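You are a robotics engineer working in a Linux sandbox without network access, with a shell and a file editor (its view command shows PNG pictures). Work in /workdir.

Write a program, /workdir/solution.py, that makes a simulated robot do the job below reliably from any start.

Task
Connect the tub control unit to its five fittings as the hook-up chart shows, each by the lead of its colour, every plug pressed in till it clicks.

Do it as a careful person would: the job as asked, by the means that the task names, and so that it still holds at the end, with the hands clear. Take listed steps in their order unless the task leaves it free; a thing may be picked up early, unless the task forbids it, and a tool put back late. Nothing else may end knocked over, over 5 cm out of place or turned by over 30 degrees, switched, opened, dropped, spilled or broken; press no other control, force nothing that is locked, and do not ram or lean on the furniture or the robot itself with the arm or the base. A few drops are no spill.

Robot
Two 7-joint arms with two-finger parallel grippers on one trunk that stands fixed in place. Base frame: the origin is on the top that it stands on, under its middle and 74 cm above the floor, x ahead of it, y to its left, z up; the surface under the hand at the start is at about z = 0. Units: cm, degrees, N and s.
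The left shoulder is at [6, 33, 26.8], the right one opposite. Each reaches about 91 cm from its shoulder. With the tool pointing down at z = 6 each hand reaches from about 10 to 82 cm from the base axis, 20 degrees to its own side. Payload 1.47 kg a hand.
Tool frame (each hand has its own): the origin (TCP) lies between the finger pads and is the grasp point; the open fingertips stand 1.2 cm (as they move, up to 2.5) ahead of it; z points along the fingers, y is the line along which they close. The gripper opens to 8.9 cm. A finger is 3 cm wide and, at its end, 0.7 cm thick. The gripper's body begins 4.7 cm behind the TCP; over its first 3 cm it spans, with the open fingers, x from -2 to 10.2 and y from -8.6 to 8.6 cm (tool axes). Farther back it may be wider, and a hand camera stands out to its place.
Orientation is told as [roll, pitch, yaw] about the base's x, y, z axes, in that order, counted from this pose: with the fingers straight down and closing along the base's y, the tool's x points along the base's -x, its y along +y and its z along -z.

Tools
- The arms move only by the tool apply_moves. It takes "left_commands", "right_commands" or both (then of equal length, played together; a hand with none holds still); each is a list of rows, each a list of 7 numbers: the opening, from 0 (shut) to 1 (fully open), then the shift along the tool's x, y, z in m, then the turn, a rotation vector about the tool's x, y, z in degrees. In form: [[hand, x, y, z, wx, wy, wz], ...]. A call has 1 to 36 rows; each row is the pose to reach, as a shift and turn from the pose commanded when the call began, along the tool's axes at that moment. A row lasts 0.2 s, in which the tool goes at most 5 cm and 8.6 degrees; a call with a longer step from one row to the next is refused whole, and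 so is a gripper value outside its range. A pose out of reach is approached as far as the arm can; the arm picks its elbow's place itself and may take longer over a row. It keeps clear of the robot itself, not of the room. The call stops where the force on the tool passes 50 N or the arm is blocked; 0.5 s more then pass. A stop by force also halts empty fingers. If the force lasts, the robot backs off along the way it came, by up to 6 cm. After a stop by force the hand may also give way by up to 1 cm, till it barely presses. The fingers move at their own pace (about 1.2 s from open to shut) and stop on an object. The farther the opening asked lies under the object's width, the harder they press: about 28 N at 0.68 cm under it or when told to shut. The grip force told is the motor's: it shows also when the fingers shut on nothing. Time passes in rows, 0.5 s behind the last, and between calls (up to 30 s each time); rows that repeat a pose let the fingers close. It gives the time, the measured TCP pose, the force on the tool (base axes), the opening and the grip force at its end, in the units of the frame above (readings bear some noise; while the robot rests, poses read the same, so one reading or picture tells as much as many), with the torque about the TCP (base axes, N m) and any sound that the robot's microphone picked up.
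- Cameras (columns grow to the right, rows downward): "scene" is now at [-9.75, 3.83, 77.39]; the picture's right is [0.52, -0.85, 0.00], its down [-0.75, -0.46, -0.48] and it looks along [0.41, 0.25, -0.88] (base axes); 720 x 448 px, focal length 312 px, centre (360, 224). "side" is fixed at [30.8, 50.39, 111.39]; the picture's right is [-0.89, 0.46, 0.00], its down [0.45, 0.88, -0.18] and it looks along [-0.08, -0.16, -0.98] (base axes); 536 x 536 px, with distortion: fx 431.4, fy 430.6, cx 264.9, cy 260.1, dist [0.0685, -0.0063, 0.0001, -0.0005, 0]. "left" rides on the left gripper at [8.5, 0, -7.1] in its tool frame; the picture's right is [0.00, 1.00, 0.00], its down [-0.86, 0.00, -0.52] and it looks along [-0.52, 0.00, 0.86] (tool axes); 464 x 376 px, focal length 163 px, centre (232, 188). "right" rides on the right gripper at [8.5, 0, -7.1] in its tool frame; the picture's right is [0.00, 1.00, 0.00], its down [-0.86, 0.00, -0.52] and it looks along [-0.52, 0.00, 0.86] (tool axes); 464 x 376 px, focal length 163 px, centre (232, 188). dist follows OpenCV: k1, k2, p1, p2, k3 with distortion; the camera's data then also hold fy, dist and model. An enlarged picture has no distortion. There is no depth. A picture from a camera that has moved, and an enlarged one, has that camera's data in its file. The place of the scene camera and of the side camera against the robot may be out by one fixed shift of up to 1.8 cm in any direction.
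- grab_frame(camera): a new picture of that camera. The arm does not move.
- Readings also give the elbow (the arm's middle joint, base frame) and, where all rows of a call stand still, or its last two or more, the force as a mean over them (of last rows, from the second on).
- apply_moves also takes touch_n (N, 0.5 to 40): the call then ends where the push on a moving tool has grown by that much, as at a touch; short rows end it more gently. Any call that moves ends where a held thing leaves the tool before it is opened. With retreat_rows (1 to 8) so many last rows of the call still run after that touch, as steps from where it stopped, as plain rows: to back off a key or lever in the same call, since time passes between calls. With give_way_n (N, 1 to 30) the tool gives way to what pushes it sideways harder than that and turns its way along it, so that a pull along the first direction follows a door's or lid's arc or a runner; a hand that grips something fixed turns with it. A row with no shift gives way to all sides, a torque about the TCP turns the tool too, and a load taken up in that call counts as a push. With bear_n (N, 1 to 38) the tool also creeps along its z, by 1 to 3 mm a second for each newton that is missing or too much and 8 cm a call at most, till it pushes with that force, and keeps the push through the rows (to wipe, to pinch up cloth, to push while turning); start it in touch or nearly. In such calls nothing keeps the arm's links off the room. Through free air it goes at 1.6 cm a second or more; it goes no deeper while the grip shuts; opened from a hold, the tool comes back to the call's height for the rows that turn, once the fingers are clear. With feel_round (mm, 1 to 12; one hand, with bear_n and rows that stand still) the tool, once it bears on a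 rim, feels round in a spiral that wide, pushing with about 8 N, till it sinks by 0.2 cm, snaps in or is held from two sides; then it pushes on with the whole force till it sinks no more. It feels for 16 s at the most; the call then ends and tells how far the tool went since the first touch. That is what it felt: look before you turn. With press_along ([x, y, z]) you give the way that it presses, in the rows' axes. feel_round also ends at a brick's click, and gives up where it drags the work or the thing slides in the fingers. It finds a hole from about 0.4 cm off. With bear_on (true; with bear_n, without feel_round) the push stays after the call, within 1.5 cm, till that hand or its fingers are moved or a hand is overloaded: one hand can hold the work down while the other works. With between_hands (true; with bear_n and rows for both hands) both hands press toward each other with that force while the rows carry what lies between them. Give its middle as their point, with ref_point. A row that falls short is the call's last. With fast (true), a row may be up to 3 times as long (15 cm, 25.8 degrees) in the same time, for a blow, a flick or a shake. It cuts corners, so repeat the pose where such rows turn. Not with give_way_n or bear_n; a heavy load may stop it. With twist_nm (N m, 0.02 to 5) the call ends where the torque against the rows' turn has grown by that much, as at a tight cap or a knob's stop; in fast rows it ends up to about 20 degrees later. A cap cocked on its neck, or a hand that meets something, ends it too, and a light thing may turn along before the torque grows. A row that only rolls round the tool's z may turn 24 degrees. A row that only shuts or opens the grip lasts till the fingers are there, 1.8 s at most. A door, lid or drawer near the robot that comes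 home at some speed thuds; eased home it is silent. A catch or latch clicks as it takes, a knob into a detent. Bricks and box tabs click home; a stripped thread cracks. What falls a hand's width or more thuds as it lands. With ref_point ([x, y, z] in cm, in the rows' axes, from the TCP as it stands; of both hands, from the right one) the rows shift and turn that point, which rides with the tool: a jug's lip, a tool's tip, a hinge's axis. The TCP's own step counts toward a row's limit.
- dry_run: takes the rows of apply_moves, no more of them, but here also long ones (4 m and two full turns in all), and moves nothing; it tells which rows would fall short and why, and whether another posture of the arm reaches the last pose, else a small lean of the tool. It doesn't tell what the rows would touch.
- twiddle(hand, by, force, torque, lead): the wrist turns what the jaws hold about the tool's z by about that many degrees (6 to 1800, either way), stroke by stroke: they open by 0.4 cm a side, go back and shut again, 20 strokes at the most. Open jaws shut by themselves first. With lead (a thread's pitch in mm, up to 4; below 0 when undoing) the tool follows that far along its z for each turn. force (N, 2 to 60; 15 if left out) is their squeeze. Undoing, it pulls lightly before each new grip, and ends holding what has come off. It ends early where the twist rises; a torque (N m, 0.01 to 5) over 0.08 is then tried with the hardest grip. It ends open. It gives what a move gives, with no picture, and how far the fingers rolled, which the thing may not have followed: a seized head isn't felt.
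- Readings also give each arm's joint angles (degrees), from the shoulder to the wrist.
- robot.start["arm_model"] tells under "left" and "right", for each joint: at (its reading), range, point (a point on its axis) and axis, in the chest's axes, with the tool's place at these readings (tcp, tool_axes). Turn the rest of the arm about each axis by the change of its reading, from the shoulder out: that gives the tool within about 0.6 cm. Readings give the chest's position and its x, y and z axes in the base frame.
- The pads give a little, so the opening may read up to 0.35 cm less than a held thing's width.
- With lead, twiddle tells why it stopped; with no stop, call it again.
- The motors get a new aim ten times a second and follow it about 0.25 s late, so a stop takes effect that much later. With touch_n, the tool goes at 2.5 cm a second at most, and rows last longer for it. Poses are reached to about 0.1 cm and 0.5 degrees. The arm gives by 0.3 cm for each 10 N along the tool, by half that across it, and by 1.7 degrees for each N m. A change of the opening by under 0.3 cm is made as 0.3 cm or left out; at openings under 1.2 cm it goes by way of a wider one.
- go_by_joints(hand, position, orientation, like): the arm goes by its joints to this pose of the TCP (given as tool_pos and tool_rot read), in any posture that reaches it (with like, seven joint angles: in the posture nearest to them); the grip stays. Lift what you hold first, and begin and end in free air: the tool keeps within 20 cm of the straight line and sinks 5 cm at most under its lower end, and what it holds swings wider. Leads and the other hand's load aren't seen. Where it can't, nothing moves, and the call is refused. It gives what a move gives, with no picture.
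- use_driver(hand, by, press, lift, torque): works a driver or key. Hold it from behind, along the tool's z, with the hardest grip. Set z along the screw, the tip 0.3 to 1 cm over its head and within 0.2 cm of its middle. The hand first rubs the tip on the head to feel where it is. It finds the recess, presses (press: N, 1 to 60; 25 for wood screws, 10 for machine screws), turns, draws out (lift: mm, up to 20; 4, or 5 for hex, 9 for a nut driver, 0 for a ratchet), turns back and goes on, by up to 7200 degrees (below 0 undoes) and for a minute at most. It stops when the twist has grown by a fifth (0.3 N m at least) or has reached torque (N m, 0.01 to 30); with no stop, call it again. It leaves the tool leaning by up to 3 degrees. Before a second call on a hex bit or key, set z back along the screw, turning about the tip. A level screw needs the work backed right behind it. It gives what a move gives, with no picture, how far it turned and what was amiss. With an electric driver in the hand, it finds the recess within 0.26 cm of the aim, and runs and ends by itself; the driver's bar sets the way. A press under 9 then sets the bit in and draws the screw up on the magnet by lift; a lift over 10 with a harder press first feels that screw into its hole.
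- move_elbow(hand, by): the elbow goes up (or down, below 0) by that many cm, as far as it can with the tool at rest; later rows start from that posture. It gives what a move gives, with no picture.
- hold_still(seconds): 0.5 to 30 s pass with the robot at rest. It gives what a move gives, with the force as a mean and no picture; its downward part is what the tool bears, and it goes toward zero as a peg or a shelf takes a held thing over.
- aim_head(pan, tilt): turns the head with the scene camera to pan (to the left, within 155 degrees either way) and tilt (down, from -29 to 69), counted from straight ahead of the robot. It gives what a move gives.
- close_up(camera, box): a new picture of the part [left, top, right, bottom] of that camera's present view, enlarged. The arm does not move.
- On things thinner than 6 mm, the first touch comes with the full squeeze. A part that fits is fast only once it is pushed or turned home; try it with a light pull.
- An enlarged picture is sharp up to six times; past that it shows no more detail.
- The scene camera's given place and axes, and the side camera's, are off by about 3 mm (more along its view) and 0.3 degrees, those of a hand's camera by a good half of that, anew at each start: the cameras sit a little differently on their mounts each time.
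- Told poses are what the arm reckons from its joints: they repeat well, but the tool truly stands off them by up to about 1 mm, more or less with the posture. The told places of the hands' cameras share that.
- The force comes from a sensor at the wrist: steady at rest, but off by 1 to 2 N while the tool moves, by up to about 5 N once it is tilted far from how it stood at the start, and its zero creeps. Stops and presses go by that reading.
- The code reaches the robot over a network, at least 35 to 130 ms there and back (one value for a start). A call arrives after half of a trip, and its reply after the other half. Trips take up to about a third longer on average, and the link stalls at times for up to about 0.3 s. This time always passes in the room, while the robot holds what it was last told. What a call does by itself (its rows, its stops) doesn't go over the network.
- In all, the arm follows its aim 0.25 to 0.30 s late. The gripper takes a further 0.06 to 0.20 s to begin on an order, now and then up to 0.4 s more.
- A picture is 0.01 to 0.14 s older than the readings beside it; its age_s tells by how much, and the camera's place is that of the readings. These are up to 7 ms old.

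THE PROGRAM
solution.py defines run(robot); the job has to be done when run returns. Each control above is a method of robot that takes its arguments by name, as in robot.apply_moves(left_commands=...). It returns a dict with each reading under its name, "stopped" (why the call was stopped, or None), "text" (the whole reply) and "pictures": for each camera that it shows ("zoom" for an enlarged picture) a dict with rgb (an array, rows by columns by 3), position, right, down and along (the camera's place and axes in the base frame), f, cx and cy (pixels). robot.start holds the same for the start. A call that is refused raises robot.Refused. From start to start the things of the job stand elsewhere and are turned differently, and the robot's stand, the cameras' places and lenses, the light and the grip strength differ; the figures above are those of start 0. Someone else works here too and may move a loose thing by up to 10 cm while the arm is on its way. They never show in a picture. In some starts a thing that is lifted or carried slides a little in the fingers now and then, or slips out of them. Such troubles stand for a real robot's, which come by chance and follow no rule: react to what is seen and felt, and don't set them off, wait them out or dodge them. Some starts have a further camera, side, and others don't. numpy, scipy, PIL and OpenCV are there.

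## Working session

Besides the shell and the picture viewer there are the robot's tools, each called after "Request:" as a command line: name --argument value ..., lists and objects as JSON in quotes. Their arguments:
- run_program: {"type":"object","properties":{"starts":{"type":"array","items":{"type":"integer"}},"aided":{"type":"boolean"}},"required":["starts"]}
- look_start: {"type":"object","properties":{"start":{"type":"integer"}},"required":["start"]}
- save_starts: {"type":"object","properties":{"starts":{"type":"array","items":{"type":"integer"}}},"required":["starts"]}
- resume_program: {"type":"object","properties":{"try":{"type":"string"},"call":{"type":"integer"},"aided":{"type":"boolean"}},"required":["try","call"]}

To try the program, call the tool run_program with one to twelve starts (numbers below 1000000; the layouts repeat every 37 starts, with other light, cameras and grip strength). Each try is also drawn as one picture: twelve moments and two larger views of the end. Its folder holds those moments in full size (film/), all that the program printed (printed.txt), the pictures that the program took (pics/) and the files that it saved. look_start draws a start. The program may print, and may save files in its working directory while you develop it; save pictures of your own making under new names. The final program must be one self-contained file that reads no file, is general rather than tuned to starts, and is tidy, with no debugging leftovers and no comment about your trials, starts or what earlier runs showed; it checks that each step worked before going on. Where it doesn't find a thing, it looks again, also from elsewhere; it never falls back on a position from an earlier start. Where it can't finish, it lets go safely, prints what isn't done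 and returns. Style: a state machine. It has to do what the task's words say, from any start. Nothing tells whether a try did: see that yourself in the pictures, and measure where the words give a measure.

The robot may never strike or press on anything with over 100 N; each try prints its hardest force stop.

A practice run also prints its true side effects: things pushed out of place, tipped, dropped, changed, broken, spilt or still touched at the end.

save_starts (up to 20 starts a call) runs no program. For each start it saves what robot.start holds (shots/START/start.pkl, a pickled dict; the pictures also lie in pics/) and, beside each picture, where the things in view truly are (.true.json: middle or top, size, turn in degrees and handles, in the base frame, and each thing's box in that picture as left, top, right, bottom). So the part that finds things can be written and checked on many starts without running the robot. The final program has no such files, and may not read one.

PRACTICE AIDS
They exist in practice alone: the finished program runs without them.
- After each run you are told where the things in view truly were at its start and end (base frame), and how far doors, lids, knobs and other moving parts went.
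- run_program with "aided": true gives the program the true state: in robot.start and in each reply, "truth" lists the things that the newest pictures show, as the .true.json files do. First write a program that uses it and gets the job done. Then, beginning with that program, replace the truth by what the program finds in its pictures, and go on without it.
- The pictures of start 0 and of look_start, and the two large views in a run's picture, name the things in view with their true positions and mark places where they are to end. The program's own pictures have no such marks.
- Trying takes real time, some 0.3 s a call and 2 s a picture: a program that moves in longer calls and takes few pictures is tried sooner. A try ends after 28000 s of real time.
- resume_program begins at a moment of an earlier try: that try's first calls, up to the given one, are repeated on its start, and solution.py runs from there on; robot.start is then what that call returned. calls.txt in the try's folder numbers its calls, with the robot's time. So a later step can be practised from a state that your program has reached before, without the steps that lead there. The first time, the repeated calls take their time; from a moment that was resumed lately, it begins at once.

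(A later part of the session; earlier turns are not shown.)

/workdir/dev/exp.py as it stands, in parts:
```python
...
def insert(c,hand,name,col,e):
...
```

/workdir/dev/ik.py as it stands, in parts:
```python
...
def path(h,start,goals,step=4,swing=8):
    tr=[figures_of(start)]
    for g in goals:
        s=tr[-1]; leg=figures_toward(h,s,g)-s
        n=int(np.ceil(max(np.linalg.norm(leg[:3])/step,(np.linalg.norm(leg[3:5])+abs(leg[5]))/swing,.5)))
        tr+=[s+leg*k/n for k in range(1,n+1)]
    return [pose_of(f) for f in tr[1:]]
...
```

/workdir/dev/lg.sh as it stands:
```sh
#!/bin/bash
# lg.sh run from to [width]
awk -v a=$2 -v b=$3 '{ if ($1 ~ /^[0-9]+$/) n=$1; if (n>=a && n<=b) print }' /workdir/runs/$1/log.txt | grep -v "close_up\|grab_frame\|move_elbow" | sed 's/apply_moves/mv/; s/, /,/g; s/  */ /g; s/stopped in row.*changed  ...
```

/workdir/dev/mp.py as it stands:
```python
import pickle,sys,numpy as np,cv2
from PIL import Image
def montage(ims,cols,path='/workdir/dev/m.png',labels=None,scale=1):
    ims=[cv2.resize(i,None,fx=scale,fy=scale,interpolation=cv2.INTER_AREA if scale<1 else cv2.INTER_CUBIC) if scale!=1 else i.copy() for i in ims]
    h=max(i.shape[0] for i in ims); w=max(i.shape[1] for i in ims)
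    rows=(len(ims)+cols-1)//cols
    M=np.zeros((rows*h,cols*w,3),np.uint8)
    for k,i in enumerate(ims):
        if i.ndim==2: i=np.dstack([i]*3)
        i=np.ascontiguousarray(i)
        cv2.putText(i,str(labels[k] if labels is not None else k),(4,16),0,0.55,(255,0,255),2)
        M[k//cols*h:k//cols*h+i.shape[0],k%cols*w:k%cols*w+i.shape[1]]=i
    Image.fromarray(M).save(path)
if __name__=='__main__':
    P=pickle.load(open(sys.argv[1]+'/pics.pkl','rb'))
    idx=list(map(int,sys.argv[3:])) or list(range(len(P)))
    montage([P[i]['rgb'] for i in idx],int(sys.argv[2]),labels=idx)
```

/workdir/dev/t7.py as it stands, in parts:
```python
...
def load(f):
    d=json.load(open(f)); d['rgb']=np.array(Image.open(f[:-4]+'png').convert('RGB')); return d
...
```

```bash
cd /workdir; grep -E "# \[|SETBACK|FAULT|RAKE|seats" runs/035_start11/log.txt | tr '\n' ';' | sed 's/   # //g' | cut -c1-3500; echo; bash dev/lg.sh 035_start11 560 640 200
```

```text
[560 t996 r0] pick green;[575 t1027 r48] take green;SETBACK the hanging plug was not seen well enough;[587 t1042 r81] recover green;[587 t1042 r81] take green;SETBACK the hanging plug was not seen well enough;[599 t1056 r111] recover green;[599 t1056 r111] take green;[616 t1079 r151] let_hang green;[622 t1102 r198] take green;SETBACK the hanging plug was not seen well enough;[632 t1110 r220] recover green;[633 t1113 r228] take green;[650 t1134 r271] plug_port green;RAKE 3;SETBACK a pose was out of reach;[665 t1156 r333] recover green;[665 t1156 r333] plug_port green;RAKE 3;SETBACK a pose was out of reach;[674 t1166 r368] recover green;[685 t1221 r479] pick green;[699 t1248 r515] take green;SETBACK the plug hangs awkwardly;[711 t1264 r545] recover green;[711 t1264 r545] take green;SETBACK the fingers did not close on the plug;[732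 t1290 r595] recover green;[734 t1293 r602] take green;[754 t1316 r647] let_hang green;[760 t1341 r710] take green;SETBACK the hanging plug was not seen well enough;[770 t1350 r729] recover green;[770 t1350 r729] take green;[787 t1372 r768] plug_port green;RAKE 3;SETBACK a pose was out of reach;[802 t1394 r824] recover green;[802 t1394 r824] plug_port green;RAKE 3;SETBACK a pose was out of reach;[811 t1404 r861] recover green;[822 t1459 r996] pick green;SETBACK the plug is not where it was;[832 t1474 r1016] recover green;[833 t1482 r1024] pick green;SETBACK the plug is not where it was;[842 t1494 r1040] recover green;[843 t1501 r1049] pick green;SETBACK the plug is not where it was;[852 t1513 r1063] recover green;[853 t1520 r1069] pick green;SETBACK the plug is not where it was;[862 t1531 r1082] recover green;[863 t1538 r1089] pick green;[876 t1564 r1128] take green;SETBACK the hanging plug was not seen;[880 t1574 r1157] recover green;[880 t1574 r1157] give_up green;[885 t1611 r1248] pick yellow;[898 t1637 r1291] take yellow;[916 t1665 r1365] let_hang yellow;[921 t1686 r1416] take yellow;[937 t1704 r1453] plug_port yellow;RAKE 4;[967 t1759 r1648] plug_fitting yellow;RAKE LIGHT;[994 t1811 r1775] inspect yellow;[997 t1815 r1780] finish ;seats 1 0.53, KEYPAD 0.43, 2 0.03, DRAIN 0.10, 3 OUT, LEVEL OUT, 4 0.03, LIGHT 0.02, 5 -0.04, HEAT 0.08;

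561 go_by_joints t999.7 | l n0 p[31.89,62.04,35.97] F[0.0,-0.1,-0.2] w0.00 q[-47,-17,-1,113,0,84,42] 
562 mv t1001.9 | l n2 p[31.99,62.04,35.95] F[0.1,-0.1,-0.0] w8.87 q[-47,-17,-1,113,0,84,42] 
563 go_by_joints t1004.6 | r n0 p[32.0,2.01,35.98] F[-0.9,-0.6,-0.4] w0.00 q[45,-8,8,104,1,84,-37] 
564 mv t1006.8 | r n2 p[32.01,2.02,35.97] F[-0.9,-0.4,-0.2] w8.87 q[45,-8,8,104,1,84,-37] 
567 dry_run every row is in reach
568 mv t1012.9 | r n19 p[33.84,-12.58,25.05] F[-0.2,-0.5,-0.4] w2.04 q[28,-25,7,138,3,68,45] 
570 mv t1015.0 | r n7 p[35.58,-4.66,14.96] F[-0.5,-0.3,-0.2] w2.04 q[29,-6,14,137,2,49,55] 
 # fit 0 pick green q0.93 mid [35.33 -4.62 0.99] ax [-0.99 0.09 -0.11] wide -95 d [-0.24 -0.06 0.19] [-7. 6. -4.] TRUE-mine [ 0.09 -0.03 0.06] yaw -57.0 tilt 81 (mine 84)
572 mv t1017.2 | r n6 p[35.3,-4.7,5.72] F[-0.8,-0.2,-0.2] w2.04 q[29,6,14,142,-2,32,51] 
573 mv t1019.4 | r n6 p[35.33,-4.59,2.73] F[-0.2,-0.4,-0.2] w2.04 q[30,12,13,142,-6,27,54] 
574 mv t1020.8 | r n2 p[35.33,-4.59,2.72] F[-0.2,-0.4,-0.1] w1.48 q[30,12,13,142,-6,27,54] 
575 mv t1027.0 | r n28 p[35.35,-4.49,44.96] F[-0.6,-0.9,-0.2] w1.48 q[28,-9,14,90,2,99,48] 
 # [575 t1027 r48] take green
576 mv t1031.2 | r n18 p[32.4,-10.11,46.79] F[-1.1,0.1,-0.3] w1.48 q[27,-23,18,101,-10,98,78] 
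577 go_by_joints t1033.6 | l n0 p[29.94,12.0,37.98] F[0.0,-0.4,-0.1] w8.87 q[38,-30,2,120,1,90,110] 
578 mv t1036.8 | l n13 p[37.08,-3.18,30.56] F[0.2,-0.4,-0.2] w8.87 q[43,-19,-2,136,42,41,109] 
583 mv t1041.5 | l n16 p[46.44,-3.84,32.12] F[0.1,0.3,-0.2] w8.87 q[36,23,-13,78,41,98,64] 
 # fit 2 see_hanging green q0.33 mid [ 40.49 -10.92 20.52] ax [-0.16 -0.32 -0.94] wide -113 d [ 0.32 -0.5 -1.1 ] [-17. -8. -13.] TRUE-mine [-0.42 0.94 2.05] yaw -23.0 tilt 49 (mine 21)
 # SETBACK the hanging plug was not seen well enough
 # [587 t1042 r81] recover green
 # [587 t1042 r81] take green
588 go_by_joints t1044.7 | l n0 p[30.04,12.02,38.0] F[-0.1,-0.1,-0.3] w8.87 q[38,-30,2,120,1,90,110] 
589 mv t1048.5 | r n16 p[31.34,-12.89,46.74] F[-1.4,-0.3,0.2] w1.48 q[34,-34,10,111,-8,91,52] 
590 mv t1051.7 | l n13 p[37.1,-3.22,30.74] F[0.5,-0.3,-0.3] w8.87 q[43,-19,-2,135,42,41,109] 
595 mv t1056.4 | l n16 p[46.91,-11.73,26.62] F[0.2,0.2,-0.2] w8.87 q[38,33,-7,72,42,89,67] 
 # fit 4 see_hanging green q0.51 mid [ 39.08 -11.92 18.85] ax [ 0.14 -0.6 -0.78] wide -76 d [-0.04 0.2 -0.36] [ -7. -17. -37.] TRUE-mine [ 0.11 -0.06 0.01] yaw -23.0 tilt 49 (mine 38)
 # SETBACK the hanging plug was not seen well enough
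 # [599 t1056 r111] recover green
 # [599 t1056 r111] take green
600 go_by_joints t1059.7 | l n0 p[30.06,12.06,37.99] F[0.0,-0.3,0.0] w8.87 q[38,-30,2,120,1,90,110] 
601 mv t1063.5 | r n16 p[31.43,-15.77,46.83] F[-1.4,-1.1,0.3] w1.48 q[42,-41,-1,117,-9,87,25] 
602 mv t1066.7 | l n13 p[36.97,-3.1,30.54] F[0.5,-0.4,-0.1] w8.87 q[44,-20,-3,136,41,40,110] 
607 mv t1071.4 | l n16 p[44.69,-12.02,26.82] F[0.2,0.2,0.1] w8.87 q[38,29,-5,78,41,86,68] 
 # fit 6 see_hanging green q0.87 mid [ 37.63 -11.27 18.85] ax [ 0.13 -0.75 -0.65] wide 165 d [ 0.19 -0.39 -0.31] [-28. 6. 113.] TRUE-mine [-0.05 0.08 -0. ] yaw 27.0 tilt 49 (mine 50)
612 dry_run every row is in reach
613 mv t1075.4 | l n11 p[40.06,-7.12,17.39] F[0.3,-0.1,-0.4] w5.00 q[25,24,-2,125,93,84,0] 
614 mv t1077.2 | l n6 p[37.76,-9.52,19.68] F[0.3,0.1,-0.4] w5.00 q[27,20,0,128,96,81,2] 
615 mv t1079.0 | l n2 p[37.76,-9.52,19.68] F[0.2,0.1,-0.4] w1.48 q[27,20,0,128,96,81,2] 
 # fit 8 check_hold green q0.93 mid [ 37.56 -11.32 18.92] ax [ 0.15 -0.74 -0.66] wide -20 d [-0.11 -0.02 -0.02] [-0. 1. -0.] TRUE-mine [ 0.12 -0.08 0.02] yaw 27.0 tilt 49 (mine 49)
 # fit 9 check_hold green q0.93 mid [ 37.56 -11.31 18.91] ax [ 0.15 -0.74 -0.66] wide -20 d [-0.11 -0.02 0.98] [-0. 1. -0.] TRUE-mine [ 0.12 -0.08 0.02] yaw 27.0 tilt 49 (mine 49)
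 # fit 10 check_hold green q0.93 mid [ 37.56 -11.32 18.92] ax [ 0.15 -0.74 -0.66] wide -20 d [-0.11 -0.02 -1.02] [-0. 1. -0.] TRUE-mine [ 0.12 -0.08 0.02] yaw 27.0 tilt 49 (mine 49)
 # [616 t1079 r151] let_hang green
617 mv t1082.9 | l n14 p[39.29,-1.93,32.11] F[0.6,-0.2,-0.6] w1.48 q[24,-11,3,127,59,64,35] | r n14 p[34.07,-19.7,29.28] F[-1.0,-0.9,1.1] w1.48 q[45,-52,-16,151,-14,62,3] 
618 mv t1086.5 | l n15 p[41.16,-4.14,43.17] F[-0.2,-0.1,0.0] w1.48 q[31,7,27,79,-21,93,81] | r n15 p[32.86,-18.74,24.51] F[-1.2,-1.2,0.8] w1.48 q[45,-53,-16,159,-16,55,5] 
619 mv t1088.1 | r n2 p[32.86,-18.73,24.51] F[-1.2,-1.2,0.9] w5.03 q[45,-53,-16,159,-16,55,5] 
620 mv t1089.7 | r n5 p[31.55,-26.72,29.42] F[-1.6,-1.8,1.3] w5.03 q[40,-66,-21,155,-18,71,-4] 
622 hold_still t1101.5 
 # [622 t1102 r198] take green
623 mv t1105.7 | r n18 p[45.42,-10.29,27.54] F[0.5,-0.6,0.0] w8.84 q[13,22,6,83,21,108,36] 
628 mv t1110.4 | r n16 p[34.05,-13.53,19.45] F[-0.4,-2.2,1.2] w8.84 q[10,-21,2,149,46,65,59] 
 # fit 11 see_hanging green q0.01 mid [38.05 -7.46 13.21] ax [-0.13 0.4 -0.91] wide 37 d [ 0.22 0.41 -0.77] [ 5. 30. -104.] TRUE-mine [ 0.52 -1.46 -1. ] yaw 25.0 tilt 29 (mine 25)
 # SETBACK the hanging plug was not seen well enough
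 # [632 t1110 r220] recover green
633 mv t1113.2 | r n5 p[36.31,-21.19,22.37] F[-0.8,-2.5,1.3] w8.84 q[3,-20,-7,142,36,76,55] 
 # [633 t1113 r228] take green
634 go_by_joints t1114.7 | r n0 p[38.07,-35.01,36.01] F[-0.7,-1.0,0.1] w8.84 q[-3,-30,0,123,0,87,16] 
635 mv t1118.5 | l n16 p[39.38,-1.83,43.11] F[-0.0,-0.5,-0.2] w1.48 q[33,8,26,75,-21,102,105] 
636 mv t1121.3 | r n11 p[45.31,-10.19,27.49] F[0.6,-0.3,-0.3] w8.84 q[8,23,13,83,19,107,38] 
```

```bash
cd /workdir; bash dev/lg.sh 035_start11 650 690 230 | grep -v "fit .* check_hold"
```

```text
 # [650 t1134 r271] plug_port green
651 mv t1137.7 | l n14 p[34.53,5.14,29.45] F[0.2,0.1,-0.2] w1.48 q[14,6,15,102,26,101,42] | r n14 p[36.41,-14.53,29.33] F[-0.2,-2.1,0.6] w1.48 q[2,-14,6,125,36,90,55] 
654 mv t1142.1 | l n10 p[34.47,28.17,29.35] F[-0.1,0.5,-0.4] w1.48 q[0,-4,0,113,11,110,15] | r n10 p[36.3,8.64,29.36] F[0.3,-1.5,0.7] w1.48 q[16,3,23,110,41,69,78] 
657 mv t1146.2 | l n9 p[18.55,30.03,17.6] F[-0.2,-0.2,-0.3] w1.48 q[7,-39,6,158,2,92,1] | r n9 p[20.87,13.51,22.39] F[-0.2,-1.9,0.7] w1.48 q[26,-8,34,134,58,47,81] 
 # RAKE 3
662 mv t1152.3 | l n16 p[16.5,29.88,10.52] F[0.6,-0.1,-0.1] w1.48 q[10,-43,6,172,4,77,4] left: row 13 (row 13: the arm would meet the robot's body; short by 0.8 cm and 1.0 degrees)
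663 hold_still t1153.4 
664 mv t1154.4 | l n8 p[15.32,29.84,12.95] F[0.3,0.0,-0.1] w1.48 q[11,-50,6,171,4,86,4] left: row 2 (row 2: the arm would meet the robot's body; short by 0.6 cm and 0.0 degrees)
665 hold_still t1155.5 
 # SETBACK a pose was out of reach
 # [665 t1156 r333] recover green
 # [665 t1156 r333] plug_port green
666 mv t1156.9 | l n4 p[18.54,29.95,17.63] F[-0.1,-0.1,0.1] w1.48 q[9,-39,5,159,2,92,2] | r n4 p[20.88,13.5,22.38] F[-0.0,-2.0,0.7] w1.48 q[26,-8,34,134,59,46,81] 
 # RAKE 3
671 mv t1162.9 | l n16 p[16.56,29.94,10.57] F[0.2,0.2,0.0] w1.48 q[11,-43,6,172,4,77,4] left: row 13 (row 13: the arm would meet the robot's body; short by 0.9 cm and 1.0 degrees)
672 hold_still t1164.0 
673 mv t1165.0 | l n8 p[15.3,29.92,13.28] F[0.6,0.0,-0.4] w1.48 q[11,-51,6,171,4,86,4] left: row 2 (row 2: the arm would meet the robot's body; short by 0.4 cm and 0.0 degrees)
674 hold_still t1166.0 
 # SETBACK a pose was out of reach
 # [674 t1166 r368] recover green
675 mv t1168.8 | l n11 p[34.62,28.19,29.32] F[0.4,0.1,0.2] w1.48 q[2,-4,-1,113,10,110,16] | r n11 p[36.39,8.55,29.32] F[0.2,-1.8,0.8] w1.48 q[16,3,23,110,42,70,77] 
676 mv t1171.5 | l n10 p[34.58,5.13,29.31] F[0.2,-0.3,-0.2] w1.48 q[16,6,13,102,25,101,42] | r n10 p[36.23,-14.48,29.47] F[-0.4,-2.4,0.6] w1.48 q[2,-14,5,126,36,90,55] 
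677 mv t1173.0 | l n2 p[34.57,5.14,29.31] F[0.2,0.1,-0.3] w4.96 q[16,6,13,102,25,101,42] 
678 mv t1176.5 | l n14 p[30.0,11.95,38.06] F[0.0,-0.3,0.1] w4.96 q[12,-32,20,119,11,92,99] 
679 go_by_joints t1179.2 | l n0 p[32.06,61.93,36.01] F[0.1,-0.3,-0.1] w4.96 q[-46,-17,-1,112,0,84,42] 
680 mv t1181.7 | l n2 p[32.03,62.01,36.0] F[0.2,-0.4,0.0] w8.87 q[-47,-17,-1,112,0,84,42] 
681 mv t1186.9 | r n23 p[43.56,-17.77,46.17] F[-1.0,-0.0,0.1] w1.48 q[3,-19,22,99,-9,89,60] 
682 go_by_joints t1189.5 | l n0 p[29.94,11.97,38.0] F[0.0,-0.2,-0.2] w8.87 q[38,-30,2,119,1,90,110] 
683 mv t1208.3 | r n22 p[28.44,-14.33,5.08] F[-1.0,-0.1,-0.2] w1.48 q[14,-14,29,164,12,28,67] TOUCH
684 mv t1209.9 | r n2 p[28.44,-14.32,5.08] F[-1.1,-0.1,0.1] w3.43 q[14,-14,29,164,12,28,67] 
685 mv t1220.9 | r n19 p[28.46,-14.39,30.05] F[-1.0,-0.5,0.4] w3.43 q[16,-40,18,137,11,81,63] 
 # [685 t1221 r479] pick green
686 go_by_joints t1224.1 | l n0 p[32.01,61.99,35.97] F[0.0,0.1,-0.1] w8.87 q[-47,-17,-1,113,0,84,42] 
687 go_by_joints t1226.8 | r n0 p[32.03,2.06,35.99] F[-1.5,-0.6,0.0] w3.43 q[45,-8,7,104,1,84,-37] 
688 mv t1228.6 | r n2 p[32.02,2.04,35.99] F[-1.2,-0.6,-0.0] w8.87 q[45,-8,8,104,1,84,-37] 
```

```bash
cd /workdir && bash dev/lg.sh 035_start11 811 885 210 | grep -v "fit .* check_hold"; cat dev/vd.py
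```

```text
811 hold_still t1404.3 
 # SETBACK a pose was out of reach
 # [811 t1404 r861] recover green
812 mv t1407.1 | l n11 p[34.64,28.16,29.24] F[0.0,0.0,0.0] w1.48 q[27,-4,-26,113,10,110,17] | r n11 p[36.42,8.52,29.34] F[-0.1,-1.6,1.1] w1.48 q[16,3,23,110,42,70,77] 
813 mv t1409.7 | l n10 p[34.42,5.1,29.44] F[-0.0,-0.2,-0.2] w1.48 q[38,6,-11,102,27,102,40] | r n10 p[36.26,-14.46,29.42] F[-0.4,-2.1,1.0] w1.48 q[2,-14,5,126,36,90,55] 
814 mv t1411.3 | l n2 p[34.42,5.12,29.43] F[-0.1,0.2,-0.2] w4.96 q[38,6,-11,102,27,102,40] 
815 mv t1414.7 | l n14 p[30.07,11.96,38.0] F[-0.1,-0.2,0.2] w4.96 q[38,-30,2,120,1,90,110] 
816 go_by_joints t1417.2 | l n0 p[31.97,62.04,35.97] F[-0.1,-0.2,0.2] w4.96 q[-47,-17,-1,113,0,84,42] 
817 mv t1418.9 | l n2 p[32.02,61.95,35.97] F[-0.1,-0.2,0.0] w8.87 q[-46,-17,-1,113,0,84,42] 
818 mv t1424.1 | r n23 p[43.61,-17.86,46.06] F[-1.1,0.0,0.1] w1.48 q[3,-19,22,100,-8,88,59] 
819 go_by_joints t1427.4 | l n0 p[30.08,12.01,37.93] F[0.3,-0.2,0.1] w8.87 q[38,-30,2,120,1,90,110] 
820 mv t1446.2 | r n22 p[28.22,-14.28,5.01] F[-1.0,-0.1,1.4] w1.48 q[15,-14,29,165,13,28,66] TOUCH
821 mv t1447.6 | r n2 p[28.32,-14.22,5.01] F[-0.6,-0.3,0.8] w3.49 q[14,-14,29,165,13,28,66] 
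822 mv t1458.6 | r n19 p[28.3,-14.2,30.05] F[-0.6,-0.3,0.4] w3.49 q[16,-39,18,137,11,81,63] 
 # [822 t1459 r996] pick green
823 go_by_joints t1461.0 | l n0 p[32.04,62.08,35.98] F[0.0,-0.5,0.0] w8.87 q[-47,-17,-1,112,0,84,42] 
824 go_by_joints t1463.8 | r n0 p[32.0,2.01,36.02] F[-0.7,-0.4,0.3] w3.49 q[45,-8,7,104,1,84,-38] 
825 mv t1465.5 | r n2 p[32.0,1.99,36.01] F[-0.8,-0.4,0.2] w8.87 q[45,-8,7,104,1,84,-38] 
828 dry_run every row is in reach
829 mv t1471.8 | r n21 p[31.01,-7.44,25.01] F[-0.3,-0.2,0.2] w1.96 q[31,-23,13,135,6,67,65] 
831 mv t1473.9 | r n7 p[27.68,-14.8,15.0] F[-0.6,-0.7,-0.3] w1.96 q[31,-33,9,160,6,53,59] 
 # fit 60 pick green q0.70 mid [ 28.5 -14.84 1.11] ax [-0.97 0.2 -0.16] wide -101 d [-0.36 -0.26 -0.74] [-12. 9. -4.] TRUE-mine [ 0.06 -0.02 -1.82] yaw -82.0 tilt 100 (mine 81)
 # SETBACK the plug is not where it was
 # [832 t1474 r1016] recover green
833 mv t1481.5 | r n13 p[27.69,-14.81,30.01] F[-0.5,-0.6,0.3] w1.96 q[30,-39,8,139,5,80,59] 
 # [833 t1482 r1024] pick green
834 go_by_joints t1484.2 | r n0 p[32.0,2.0,36.0] F[-0.8,-0.2,0.3] w1.96 q[47,-8,6,104,1,84,-37] 
835 mv t1486.2 | r n2 p[32.0,2.02,35.98] F[-0.6,-0.3,0.2] w8.87 q[47,-8,6,104,1,84,-37] 
838 dry_run every row is in reach
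839 mv t1491.5 | r n16 p[29.58,-7.06,25.0] F[-0.6,-0.3,-0.0] w2.01 q[53,-24,-5,137,-2,67,-119] 
841 mv t1493.6 | r n7 p[27.85,-14.86,15.05] F[-0.5,-0.6,0.1] w2.01 q[49,-32,-9,159,-7,53,-123] 
 # fit 62 pick green q0.70 mid [ 28.24 -14.74 1. ] ax [-0.97 0.2 -0.15] wide -101 d [-0.25 -0.2 -0.33] [-1. 9. 0.] TRUE-mine [-0.02 0.02 -2.11] yaw -82.0 tilt 100 (mine 81)
 # SETBACK the plug is not where it was
 # [842 t1494 r1040] recover green
843 mv t1500.9 | r n13 p[27.92,-14.94,30.0] F[-0.6,-1.0,0.6] w2.01 q[51,-39,-8,139,-5,80,-123] 
 # [843 t1501 r1049] pick green
844 go_by_joints t1503.4 | r n0 p[32.03,2.06,35.95] F[-0.5,-0.2,0.1] w2.01 q[47,-8,6,104,1,84,-37] 
845 mv t1505.4 | r n2 p[32.06,2.03,35.98] F[-0.8,-0.4,0.7] w8.87 q[46,-8,6,104,1,84,-37] 
848 dry_run every row is in reach
849 mv t1510.6 | r n15 p[29.84,-7.3,25.07] F[-0.7,-0.3,-0.2] w2.04 q[38,-24,8,137,4,68,20] 
851 mv t1512.6 | r n7 p[33.09,-14.69,14.95] F[-0.4,-0.6,0.0] w2.04 q[33,-22,2,152,1,50,10] 
 # fit 64 pick green q0.61 mid [ 33.18 -14.57 1.04] ax [ 0.93 0.19 -0.3 ] wide 109 d [-0.29 0.01 0.07] [ 8. 20. -21.] TRUE-mine [ 0.04 -0. 0.09] yaw -69.0 tilt 90 (mine 72)
 # SETBACK the plug is not where it was
 # [852 t1513 r1063] recover green
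853 mv t1520.0 | r n13 p[33.12,-14.66,30.06] F[-0.6,-0.5,0.1] w2.04 q[32,-30,2,132,1,77,9] 
 # [853 t1520 r1069] pick green
854 go_by_joints t1521.9 | r n0 p[31.99,2.03,36.07] F[-0.1,-0.5,0.4] w2.04 q[46,-8,6,104,1,84,-37] 
855 mv t1523.9 | r n2 p[32.0,1.99,36.06] F[-0.4,-0.3,0.5] w8.87 q[46,-8,6,104,1,84,-37] 
858 dry_run every row is in reach
859 mv t1529.0 | r n15 p[31.13,-7.42,24.95] F[-0.6,-0.4,-0.5] w2.01 q[50,-22,-4,135,-2,67,-109] 
861 mv t1531.1 | r n7 p[27.8,-14.82,14.97] F[-1.0,-0.1,-0.4] w2.01 q[48,-32,-9,160,-6,53,-112] 
 # fit 66 pick green q0.69 mid [ 28.14 -14.72 1.04] ax [-0.96 0.19 -0.21] wide -99 d [-0.29 -0.18 -0.26] [-14. 11. -10.] TRUE-mine [ 0.11 0.05 -2.19] yaw -82.0 tilt 100 (mine 78)
 # SETBACK the plug is not where it was
 # [862 t1531 r1082] recover green
863 mv t1538.5 | r n13 p[27.84,-14.79,29.97] F[-1.0,-0.6,0.4] w2.01 q[49,-39,-7,139,-4,80,-112] 
 # [863 t1538 r1089] pick green
864 go_by_joints t1540.8 | r n0 p[32.02,2.07,36.01] F[-0.5,-0.3,0.3] w2.01 q[47,-8,6,104,1,84,-37] 
865 mv t1542.8 | r n2 p[32.04,2.03,35.97] F[-0.6,-0.4,0.0] w8.87 q[47,-8,6,104,1,84,-37] 
868 dry_run every row is in reach
869 mv t1549.6 | r n23 p[28.78,-6.92,25.03] F[-1.0,-0.1,0.9] w1.96 q[31,-38,30,150,-12,54,75] 
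871 mv t1551.7 | r n7 p[27.05,-14.76,15.01] F[-1.6,-0.5,0.5] w1.96 q[35,-48,28,173,-11,40,76] 
 # fit 68 pick green q0.71 mid [ 28.42 -14.82 0.93] ax [-0.98 0.22 -0.01] wide -103 d [-0.18 -0.21 -0.63] [ 1. 0. -1.] TRUE-mine [-0.26 -0.04 -1.9 ] yaw -82.0 tilt 100 (mine 90)
873 mv t1554.3 | r n5 p[27.71,-14.66,6.11] F[-1.4,-0.2,0.5] w1.96 q[46,-19,5,172,-64,28,121] 
874 mv t1556.5 | r n6 p[27.73,-14.7,3.14] F[-0.9,-1.0,3.1] w1.96 q[42,-9,7,169,-79,25,136] 
875 mv t1557.9 | r n2 p[27.74,-14.71,3.1] F[-1.0,-0.8,3.2] w1.48 q[42,-9,7,169,-79,26,136] 
876 mv t1563.9 | r n27 p[27.85,-14.82,45.0] F[-1.0,-0.5,0.0] w1.48 q[65,-33,-15,109,-8,104,63] 
 # [876 t1564 r1128] take green
877 mv t1567.9 | r n17 p[32.46,-10.16,48.78] F[-1.0,-0.1,0.4] w1.48 q[59,-20,-3,95,-19,104,86] 
878 go_by_joints t1570.4 | l n0 p[30.02,11.97,38.05] F[-0.2,-0.4,0.2] w8.87 q[38,-30,2,120,1,90,110] 
879 mv t1573.6 | l n13 p[37.02,-3.12,30.57] F[0.4,-0.5,-0.0] w8.87 q[43,-19,-2,136,42,41,109] 
 # SETBACK the hanging plug was not seen
 # [880 t1574 r1157] recover green
 # [880 t1574 r1157] give_up green
881 go_by_joints t1575.6 | l n0 p[30.09,12.06,38.01] F[-0.2,-0.6,-0.1] w8.87 q[38,-30,2,120,1,90,110] 
882 mv t1579.5 | r n16 p[31.29,-12.74,48.92] F[-1.2,-0.2,0.5] w1.48 q[65,-31,-8,105,-21,98,64] 
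883 mv t1598.5 | r n22 p[28.11,-14.05,4.31] F[-0.5,-0.3,0.3] w1.48 q[69,-12,-32,165,-15,26,62] TOUCH
884 mv t1599.9 | r n2 p[28.12,-14.05,4.31] F[-0.5,0.0,0.2] w3.49 q[69,-12,-32,165,-15,26,62] 
885 mv t1611.2 | r n20 p[28.05,-14.1,29.97] F[-0.8,-0.3,0.0] w3.49 q[66,-40,-19,138,-12,81,64] 
 # [885 t1611 r1248] pick yellow
import sys,pickle
sys.path.insert(0,'/workdir/dev')
from plugs import *
from dbg import *
from mp import montage
D=pickle.load(open(sys.argv[1]+'/D.pkl','rb'))['pics']
idx=list(map(int,sys.argv[3:])) or range(len(D))
ims=[]
for i in idx:
    d=D[i]
    if len(d)<4: ims.append(d[1].rgb if hasattr(d[1],'rgb') else d[1])
    else: ims.append(overlay(d[1],max((colour_mask(d[1],d[4],k) for k in range(len(SHADES[d[4]]))),key=lambda m:overlap(d[1],m,d[3],plug_shape(d[4]))),d[3],plug_shape(d[4])))
cols=int(sys.argv[2])
montage(ims,cols,labels=['%d:%s'%(i,D[i][0]) for i in idx],scale=min(1,3.2/cols))
```

```bash
cd /workdir && python3 dev/vd.py runs/035_start11 4 2 3 4 5 11 12 60 61 64 65 66 67
```

```text
(no output)
```

View /workdir/dev/m.png

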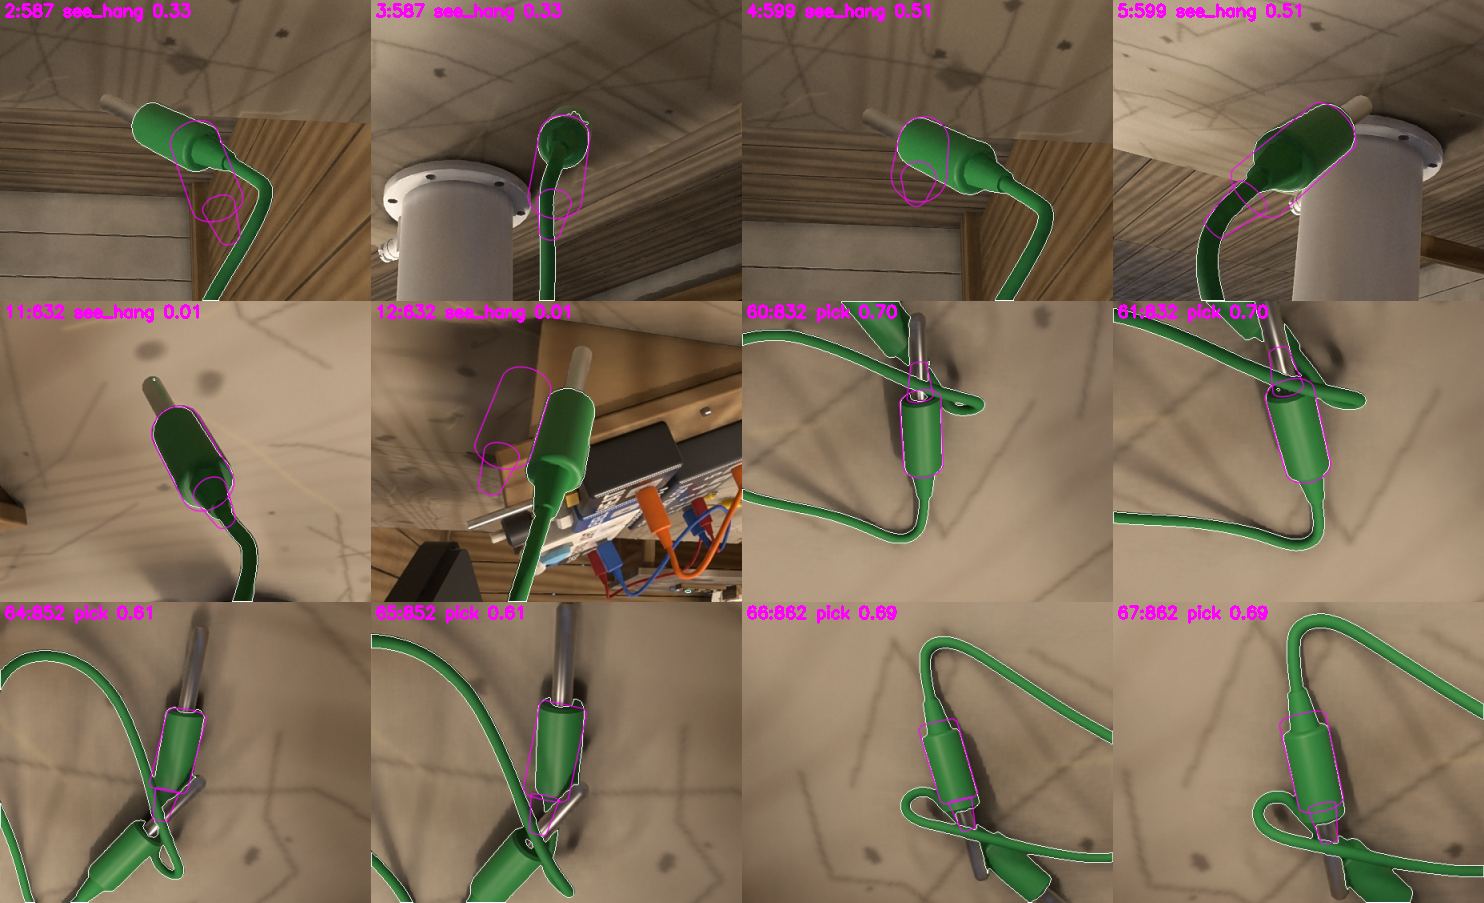

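```bash
cd /workdir && python3 - <<'EOF'
import pickle,sys
sys.path.insert(0,'dev')
from mp import montage
ims=pickle.load(open('runs/035_start11/ims.pkl','rb'))
print(len(ims),[i.shape for i in ims[:2]])
montage([ims[i] for i in (1,3,5,7,9,11,13,15) if i<len(ims)],4,scale=0.85)
EOF
cat dev/plugs.py
```

```text
16 [(448, 720, 3), (376, 464, 3)]
from core import *

# ---------------------------------------------------------------- seeing plugs

# Each lead's colour as a range of hue (degrees), a least saturation and a least chroma:
# as a rule, where it shines and, if that differs, deep in the shade.
SHADES = {'red': ((-20, 11, 0.5, 0.04), (-20, 11, 0.4, 0.018)),
          'orange': ((11, 28, 0.6, 0.04), (11, 28, 0.52, 0.018), (-2, 28, 0.74, 0.04)),
          'yellow': ((33, 62, 0.62, 0.04), (37, 62, 0.45, 0.018), (26, 62, 0.73, 0.06)),
          'green': ((80, 170, 0.25, 0.04), (80, 170, 0.15, 0.018)),
          'blue': ((200, 260, 0.33, 0.04), (200, 260, 0.14, 0.018))}


def colour_mask(picture, colour, shade=0):
    low, high, saturation, chroma = SHADES[colour][shade]
    smooth = cv2.GaussianBlur(picture.rgb.astype(np.float32) / 255, (0, 0), 0.5 + picture.f / 1500)
    hue, sat, value = cv2.split(cv2.cvtColor(smooth, cv2.COLOR_RGB2HSV))
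    return (((hue - low) % 360 < high - low) & (sat > saturation) & (value * sat > chroma)).astype(np.uint8)


def colour_masks(picture, colour):
    return [colour_mask(picture, colour, shade) for shade in range(len(SHADES[colour]))]


def colour_share(picture, colour, points):
    """How much of a grid of points in space shows a colour."""
    return max(picture.sample(mask.astype(np.float32), points).mean() for mask in colour_masks(picture, colour))


def plug_stencil(direction, step):
    """Weights that answer to a plug's body and boot with nothing of its colour around."""
    points = grid(Pose([0, 0, 0], np.eye(3)), 3.2, 3.2, step)
    along, aside = points @ heading(direction), np.abs(points @ heading(direction + 90))
    zones = [((np.abs(along) < 1.4) & (aside < 0.62), 0.8),
             ((along < -1.5) & (along > -2.9) & (aside < 0.2), 0.2),
             ((np.abs(along) < 1.5) & (aside > 1.0) & (aside < 1.4), -0.4),
             ((along > 1.75) & (along < 2.4) & (aside < 0.8), -0.25),
             ((along < -1.9) & (along > -2.9) & (aside > 0.6) & (aside < 1.1), -0.25)]
    return sum(zone * weight / zone.sum() for zone, weight in zones).astype(np.float32)


def spot_plugs(picture, mask, plane, half_width, half_height, directions, step=0.15):
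    """Plug-shaped patches on a plane, best first: (score, the body's middle, the tip's direction)."""
    points = grid(plane, half_width, half_height, step)
    flat = picture.sample(mask.astype(np.float32), points)
    scores = np.array([cv2.filter2D(flat, -1, plug_stencil(d, step), borderType=cv2.BORDER_CONSTANT)
                       for d in directions])
    best, found = scores.max(0), []
    while best.max() > 0.5 and len(found) < 12:
        at = np.unravel_index(best.argmax(), best.shape)
        found.append((best[at], points[at], plane.R @ heading(directions[scores[:, at[0], at[1]].argmax()])))
        best[np.linalg.norm(points - points[at], axis=-1) < 1.6] = 0
    return found


def plug_pose(middle, axis, wide):
    """A plug's pose: origin in the body's front face, z to the tip, y the wide way."""
    axis = unit(axis)
    return Pose(middle + axis * BODY / 2, frame(axis, np.cross(wide, axis)))


def middle_of(plug):
    return plug.at([0, 0, -BODY / 2])


def plug_shape(colour):
    """Corner points of a plug's body and of its boot."""
    ring = np.array([heading(a) for a in range(0, 360, 10)])
    if colour == FLAT:
        edge = 0.21
        core = np.array([[x * (RADIUS - edge), y * (0.83 - edge), z]
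                         for x in (-1, 1) for y in (-1, 1) for z in (-edge, edge - BODY)])
        ball = np.array([unit(v) for v in np.indices((3, 3, 3)).reshape(3, -1).T - 1 if v.any()])
        body = (core[:, None] + edge * ball).reshape(-1, 3)
    else:
        body = np.concatenate([ring * radius - UP * back for radius, back in
                               ((0.63, 0), (RADIUS, 0.12), (RADIUS, BODY - 0.12), (0.63, BODY))])
    return body, np.concatenate([ring * 0.47 - UP * BODY, ring * 0.28 - UP * (BODY + BOOT)])


def outline_distance(corners, pixels):
    """Distance of pixels outside (below 0: inside) the convex outline of some corners."""
    hull = corners[cv2.convexHull(corners.astype(np.float32), returnPoints=False)[:, 0]]
    edges = np.roll(hull, -1, 0) - hull
    normals = edges[:, ::-1] * [1, -1] / np.maximum(np.linalg.norm(edges, axis=1, keepdims=True), 1e-9)
    return (pixels @ normals.T - (hull * normals).sum(1)).max(1)


def outline_misses(picture, pixels, plug, shape):
    parts = [outline_distance(picture.project(plug.at(part)), pixels) for part in shape]
    return (np.min(parts, 0) + 0.5) * picture.depth(plug.p) / picture.f


def outline_pixels(picture, mask, plug, shape, reach):
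    """Edge pixels of a colour's patches near a plug's expected outline."""
    contours = cv2.findContours(mask, cv2.RETR_EXTERNAL, cv2.CHAIN_APPROX_NONE)[0]
    pixels = np.concatenate([c[:, 0] for c in contours if len(c) > 20] + [np.zeros((0, 2))]).astype(float)
    pixels = pixels[((pixels > 0) & (pixels < picture.size - 1)).all(1)]
    pixels = pixels[np.abs(outline_misses(picture, pixels, plug, shape)) < reach]
    return pixels[::max(1, len(pixels) // 200)]


def overlap(picture, mask, plug, shape):
    """How well a colour's patch and a plug's outline cover each other, from 0 to 1."""
    drawn = np.zeros_like(mask)
    for part in shape:
        hull = cv2.convexHull(picture.project(plug.at(part)).astype(np.float32))
        cv2.fillConvexPoly(drawn, np.int32(hull * 16), 1, shift=4)
    near = cv2.distanceTransform(1 - drawn, cv2.DIST_L2, 3) < 0.4 * picture.f / picture.depth(plug.p)
    return (drawn & mask).sum() / max((drawn | mask * near).sum(), 1)


def fit_plug(colour, pictures, guess, leeway):
    """The plug pose whose outline fits the pictures, and how well it does in the worst of them.

    leeway: how far the guess may be off, along and about its own axes.
    """
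    shades = zip(*(colour_masks(picture, colour) for picture in pictures))
    return max((fit_outline(plug_shape(colour), list(zip(pictures, masks)), guess, leeway) for masks in shades),
               key=lambda fit: fit[1])


def fit_outline(shape, views, guess, leeway):
    middle = Pose([0, 0, -BODY / 2], np.eye(3))
    leeway, change = np.array(leeway, float), np.zeros(6)

    def posed(state):
        return (guess * middle).nudged(state * leeway) * middle.inverse()

    def residuals(state, edges, scale):
        plug, out = posed(state), [state * 0.1]
        for picture, pixels in edges:
            miss = outline_misses(picture, pixels, plug, shape) / scale
            out.append(np.sign(miss) * np.sqrt(np.log1p(miss ** 2) * 10 / len(pixels)))
        return np.concatenate(out)

    for reach, scale in ((0.8, 0.25), (0.4, 0.08), (0.2, 0.03)):
        edges = [(picture, outline_pixels(picture, mask, posed(change), shape, reach)) for picture, mask in views]
        if min(len(pixels) for _, pixels in edges) < 20:
            return guess, 0.0
        change = least_squares(residuals, change, max_nfev=25, ftol=1e-4, args=(edges, scale)).x
    plug = posed(change)
    return plug, min(overlap(picture, mask, plug, shape) for picture, mask in views)


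def crossing(first, second):
    """The point on the first of two rays (origin, direction) that is nearest to the second."""
    lengths = np.linalg.lstsq(np.stack([first[1], -second[1]], 1), second[0] - first[0], rcond=None)[0]
    return first[0] + lengths[0] * first[1]


def around(point, reach):
    """The corners of a cube about a point."""
    return point + reach * (np.indices((2, 2, 2)).reshape(3, -1).T * 2 - 1)
```

View /workdir/dev/m.png

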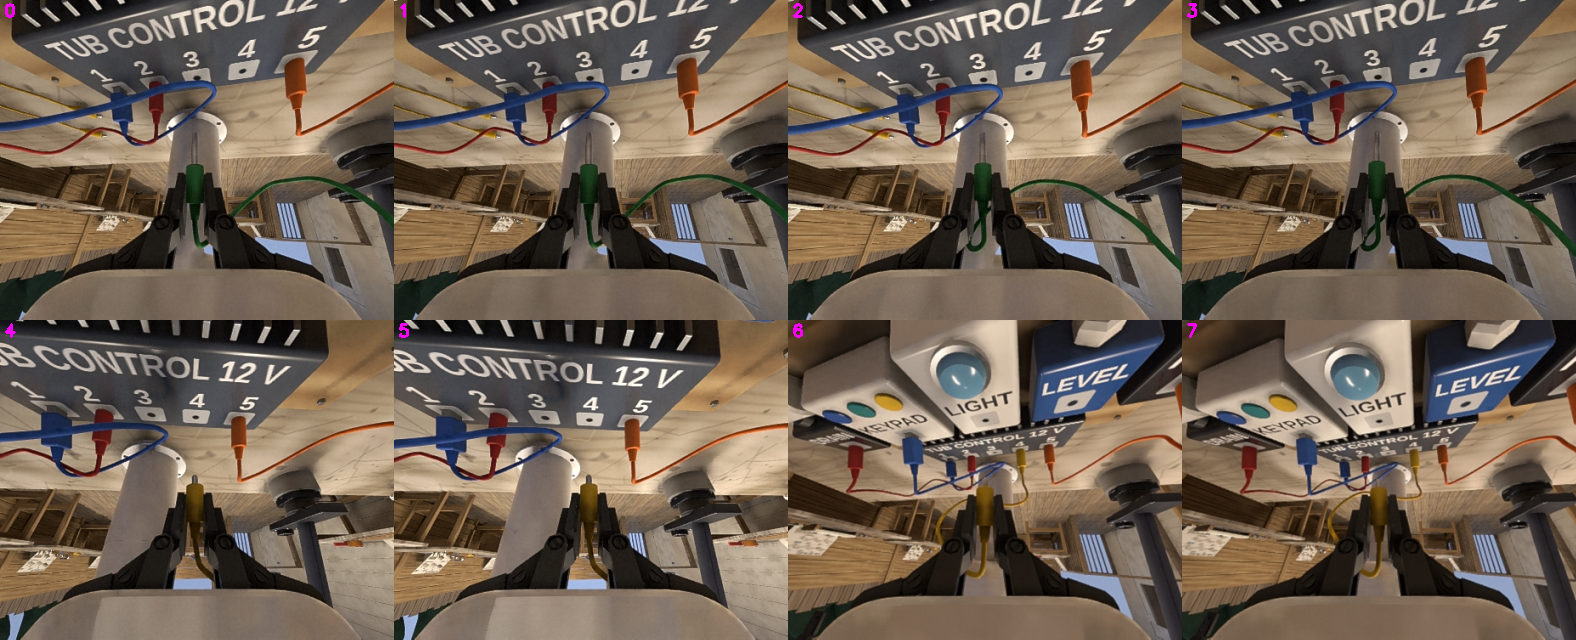

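```bash
cd /workdir && bash dev/lg.sh 030_start11 447 463 120 | grep -v "fit .* check_hold" | sed 's/q\[.*\]//'; echo; bash dev/lg.sh 030_start11 570 591 150 | grep -v "fit .* check_hold" | sed 's/q\[[^]]*\]//'; echo;  bash dev/lg.sh 030_start11 623 646 150 | grep -v "fit .* check_hold" | sed 's/q\[[^]]*\]//'
```

```text
447 mv t767.2 | l n9 p[17.16,30.05,11.9] F[0.2,0.5,0.3] w1.48  
448 mv t768.6 | l n4 p[18.04,29.98,12.23] F[0.1,0.2,-0.0] w1.48  
449 mv t770.1 | l n5 p[18.19,29.92,12.03] F[-0.0,0.5,0.3] w1.48  
450 mv t772.5 | l n15 p[18.86,29.87,10.47] F[-0.3,0.7,0.3] w1.48  TOUCH
451 hold_still t773.6 
452 mv t774.8 | l n3 p[19.0,29.9,10.22] F[-2.7,-0.1,4.5] w1.48  
453 mv t776.0 | l n3 p[19.13,29.87,9.96] F[-2.6,1.0,4.8] w1.48  
454 mv t777.2 | l n3 p[19.24,29.87,9.75] F[-5.6,0.2,7.9] w1.48  
455 mv t778.4 | l n3 p[19.3,29.86,9.56] F[-10.3,-0.1,14.4] w1.48  
456 mv t779.5 | l n3 p[19.41,29.87,9.34] F[-7.5,1.9,13.6] w1.48  
457 mv t780.7 | l n3 p[19.48,29.87,9.19] F[-7.7,-0.8,13.7] w1.48  
458 mv t781.9 | l n3 p[19.56,29.87,8.99] F[-6.9,1.0,13.5] w1.48  
459 mv t783.1 | l n3 p[19.67,29.89,8.79] F[-7.2,-0.5,14.0] w1.48  heard: snap
460 mv t784.3 | l n3 p[19.63,29.9,8.78] F[1.5,-1.1,1.9] w1.48  
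461 mv t785.8 | l n2 p[19.49,29.81,8.76] F[0.6,-0.8,0.6] w2.75  
462 mv t795.6 | l n18 p[22.02,29.13,29.98] F[-0.0,0.3,0.0] w2.75  
463 mv t799.2 | l n15 p[30.02,58.02,38.06] F[0.4,0.3,0.2] w2.75  

570 mv t1012.6 | l n9 p[17.18,30.05,11.85] F[-0.1,0.1,-0.0] w1.48  
571 mv t1014.0 | l n4 p[18.04,29.92,12.17] F[-0.1,-0.0,-0.2] w1.48  
572 mv t1015.6 | l n5 p[18.13,29.95,12.05] F[-0.1,0.0,-0.2] w1.48  
573 mv t1018.1 | l n16 p[18.86,29.95,10.41] F[1.1,-0.8,-3.3] w1.48  TOUCH
574 hold_still t1019.2 
575 mv t1020.4 | l n3 p[18.99,29.89,10.24] F[-3.3,0.8,3.3] w1.48  
576 mv t1021.6 | l n3 p[19.11,29.96,9.93] F[-3.2,-1.8,3.4] w1.48  
577 mv t1022.8 | l n3 p[19.19,29.91,9.75] F[-5.8,1.1,9.4] w1.48  
578 mv t1024.0 | l n3 p[19.34,29.9,9.51] F[-6.7,0.7,11.2] w1.48  
579 mv t1025.1 | l n3 p[19.41,29.89,9.31] F[-7.0,0.2,11.8] w1.48  
580 mv t1026.3 | l n3 p[19.48,29.91,9.17] F[-6.9,0.5,12.8] w1.48  
581 mv t1027.5 | l n3 p[19.53,29.9,9.09] F[-9.4,1.0,17.1] w1.48  
582 mv t1028.7 | l n3 p[19.58,29.91,9.05] F[-13.2,0.2,22.8] w1.48  
583 mv t1029.9 | l n3 p[19.62,29.9,9.0] F[-15.4,0.3,26.4] w1.48  
584 mv t1031.1 | l n3 p[19.64,29.89,8.94] F[-18.1,1.2,32.5] w1.48  
585 mv t1032.3 | l n3 p[19.72,29.91,8.72] F[-15.2,1.0,30.6] w1.48  
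586 mv t1033.5 | l n3 p[19.8,29.92,8.66] F[-17.9,-0.4,34.7] w1.48  
587 mv t1034.7 | l n3 p[19.93,29.9,8.3] F[-12.4,0.8,29.0] w1.48  
588 mv t1035.9 | l n3 p[19.87,29.94,8.36] F[1.4,-2.6,4.0] w1.48  
589 mv t1038.9 | l n12 p[17.67,30.0,12.32] F[-0.1,0.1,-0.2] w1.48  
590 mv t1040.5 | l n5 p[18.49,29.92,17.59] F[-0.3,0.3,-0.2] w1.48  
 # SETBACK the plug did not click
 # [591 t1040 r3646] recover green
 # [591 t1040 r3646] let_hang green

623 mv t1100.7 | l n9 p[17.19,30.07,11.79] F[-0.1,0.0,-0.2] w1.48  
624 mv t1102.1 | l n4 p[18.05,29.9,12.25] F[-0.1,0.0,-0.1] w1.48  
625 mv t1103.7 | l n5 p[18.04,29.91,12.03] F[0.1,0.0,-0.2] w1.48  
626 mv t1105.8 | l n16 p[18.76,29.87,10.88] F[1.7,-0.9,1.1] w1.48  TOUCH
627 hold_still t1106.9 
628 mv t1108.1 | l n3 p[18.89,29.88,10.62] F[1.2,-1.7,1.3] w1.48  
629 mv t1109.3 | l n3 p[18.99,29.87,10.41] F[-1.2,0.2,4.6] w1.48  
630 mv t1110.5 | l n3 p[19.19,29.87,10.01] F[-0.6,0.6,4.2] w1.48  
631 mv t1111.7 | l n3 p[19.32,29.88,9.79] F[-4.0,0.0,8.4] w1.48  
632 mv t1112.8 | l n3 p[19.42,29.88,9.62] F[-6.2,0.3,12.6] w1.48  
633 mv t1114.0 | l n3 p[19.5,29.91,9.41] F[-6.2,0.3,12.4] w1.48  
634 mv t1115.2 | l n3 p[19.56,29.85,9.26] F[-5.4,1.4,12.8] w1.48  
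635 mv t1116.4 | l n3 p[19.65,29.87,9.11] F[-7.0,0.4,14.3] w1.48  
636 mv t1117.6 | l n3 p[19.69,29.87,9.07] F[-9.7,0.2,18.0] w1.48  
637 mv t1118.8 | l n3 p[19.72,29.87,9.06] F[-12.8,0.9,24.8] w1.48  
638 mv t1120.0 | l n3 p[19.74,29.86,9.03] F[-14.6,1.4,28.4] w1.48  
639 mv t1121.2 | l n3 p[19.83,29.9,8.91] F[-19.2,-0.9,34.9] w1.48  
640 mv t1122.3 | l n3 p[20.0,29.93,8.55] F[-12.2,1.4,27.6] w1.48  
641 mv t1123.5 | l n3 p[20.01,29.93,8.55] F[-16.0,-0.8,32.6] w1.48  
642 mv t1124.7 | l n3 p[20.11,29.88,8.3] F[-13.5,1.0,30.7] w1.48  
643 mv t1125.9 | l n3 p[20.05,29.88,8.33] F[3.9,-1.7,2.9] w1.48  
644 mv t1128.9 | l n12 p[17.87,29.93,12.45] F[0.0,-0.1,0.0] w1.48  
645 mv t1130.5 | l n5 p[18.58,29.93,17.64] F[-0.3,0.1,-0.2] w1.48  
 # SETBACK the plug did not click
 # [646 t1130 r3969] recover green
 # [646 t1130 r3969] let_hang green
```

```bash
cd /workdir && ls runs/035_start11/pics | grep -v zoom | grep json | tr '\n' ' ' | cut -c1-1500; python3 - <<'EOF'
import pickle,sys
sys.path.insert(0,'dev')
from mp import montage
ims=pickle.load(open('runs/035_start11/ims.pkl','rb'))
import cv2
a=[cv2.resize(ims[i][30:190,90:330],None,fx=3,fy=3,interpolation=cv2.INTER_CUBIC) for i in (1,9)]
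montage(a+[ims[0],ims[8]],2)
EOF
```

```text
1014_left.json 1018_left.json 1038_right.json 1042_right.json 621_left.json 622_right.json 635_left.json 640_left.json 648_left.json 653_left.json 660_left.json 665_left.json 681_right.json 687_right.json 695_right.json 700_right.json 719_left.json 728_left.json 748_left.json 749_right.json 763_left.json 768_left.json 776_left.json 781_left.json 800_left.json 805_left.json 823_right.json 828_right.json 835_right.json 840_right.json 860_left.json 869_left.json 889_left.json 890_right.json 899_left.json 900_right.json 909_left.json 910_right.json 920_left.json 921_right.json 930_left.json 931_right.json 944_left.json 954_left.json 968_right.json 973_right.json 989_left.json 995_left.json 
```

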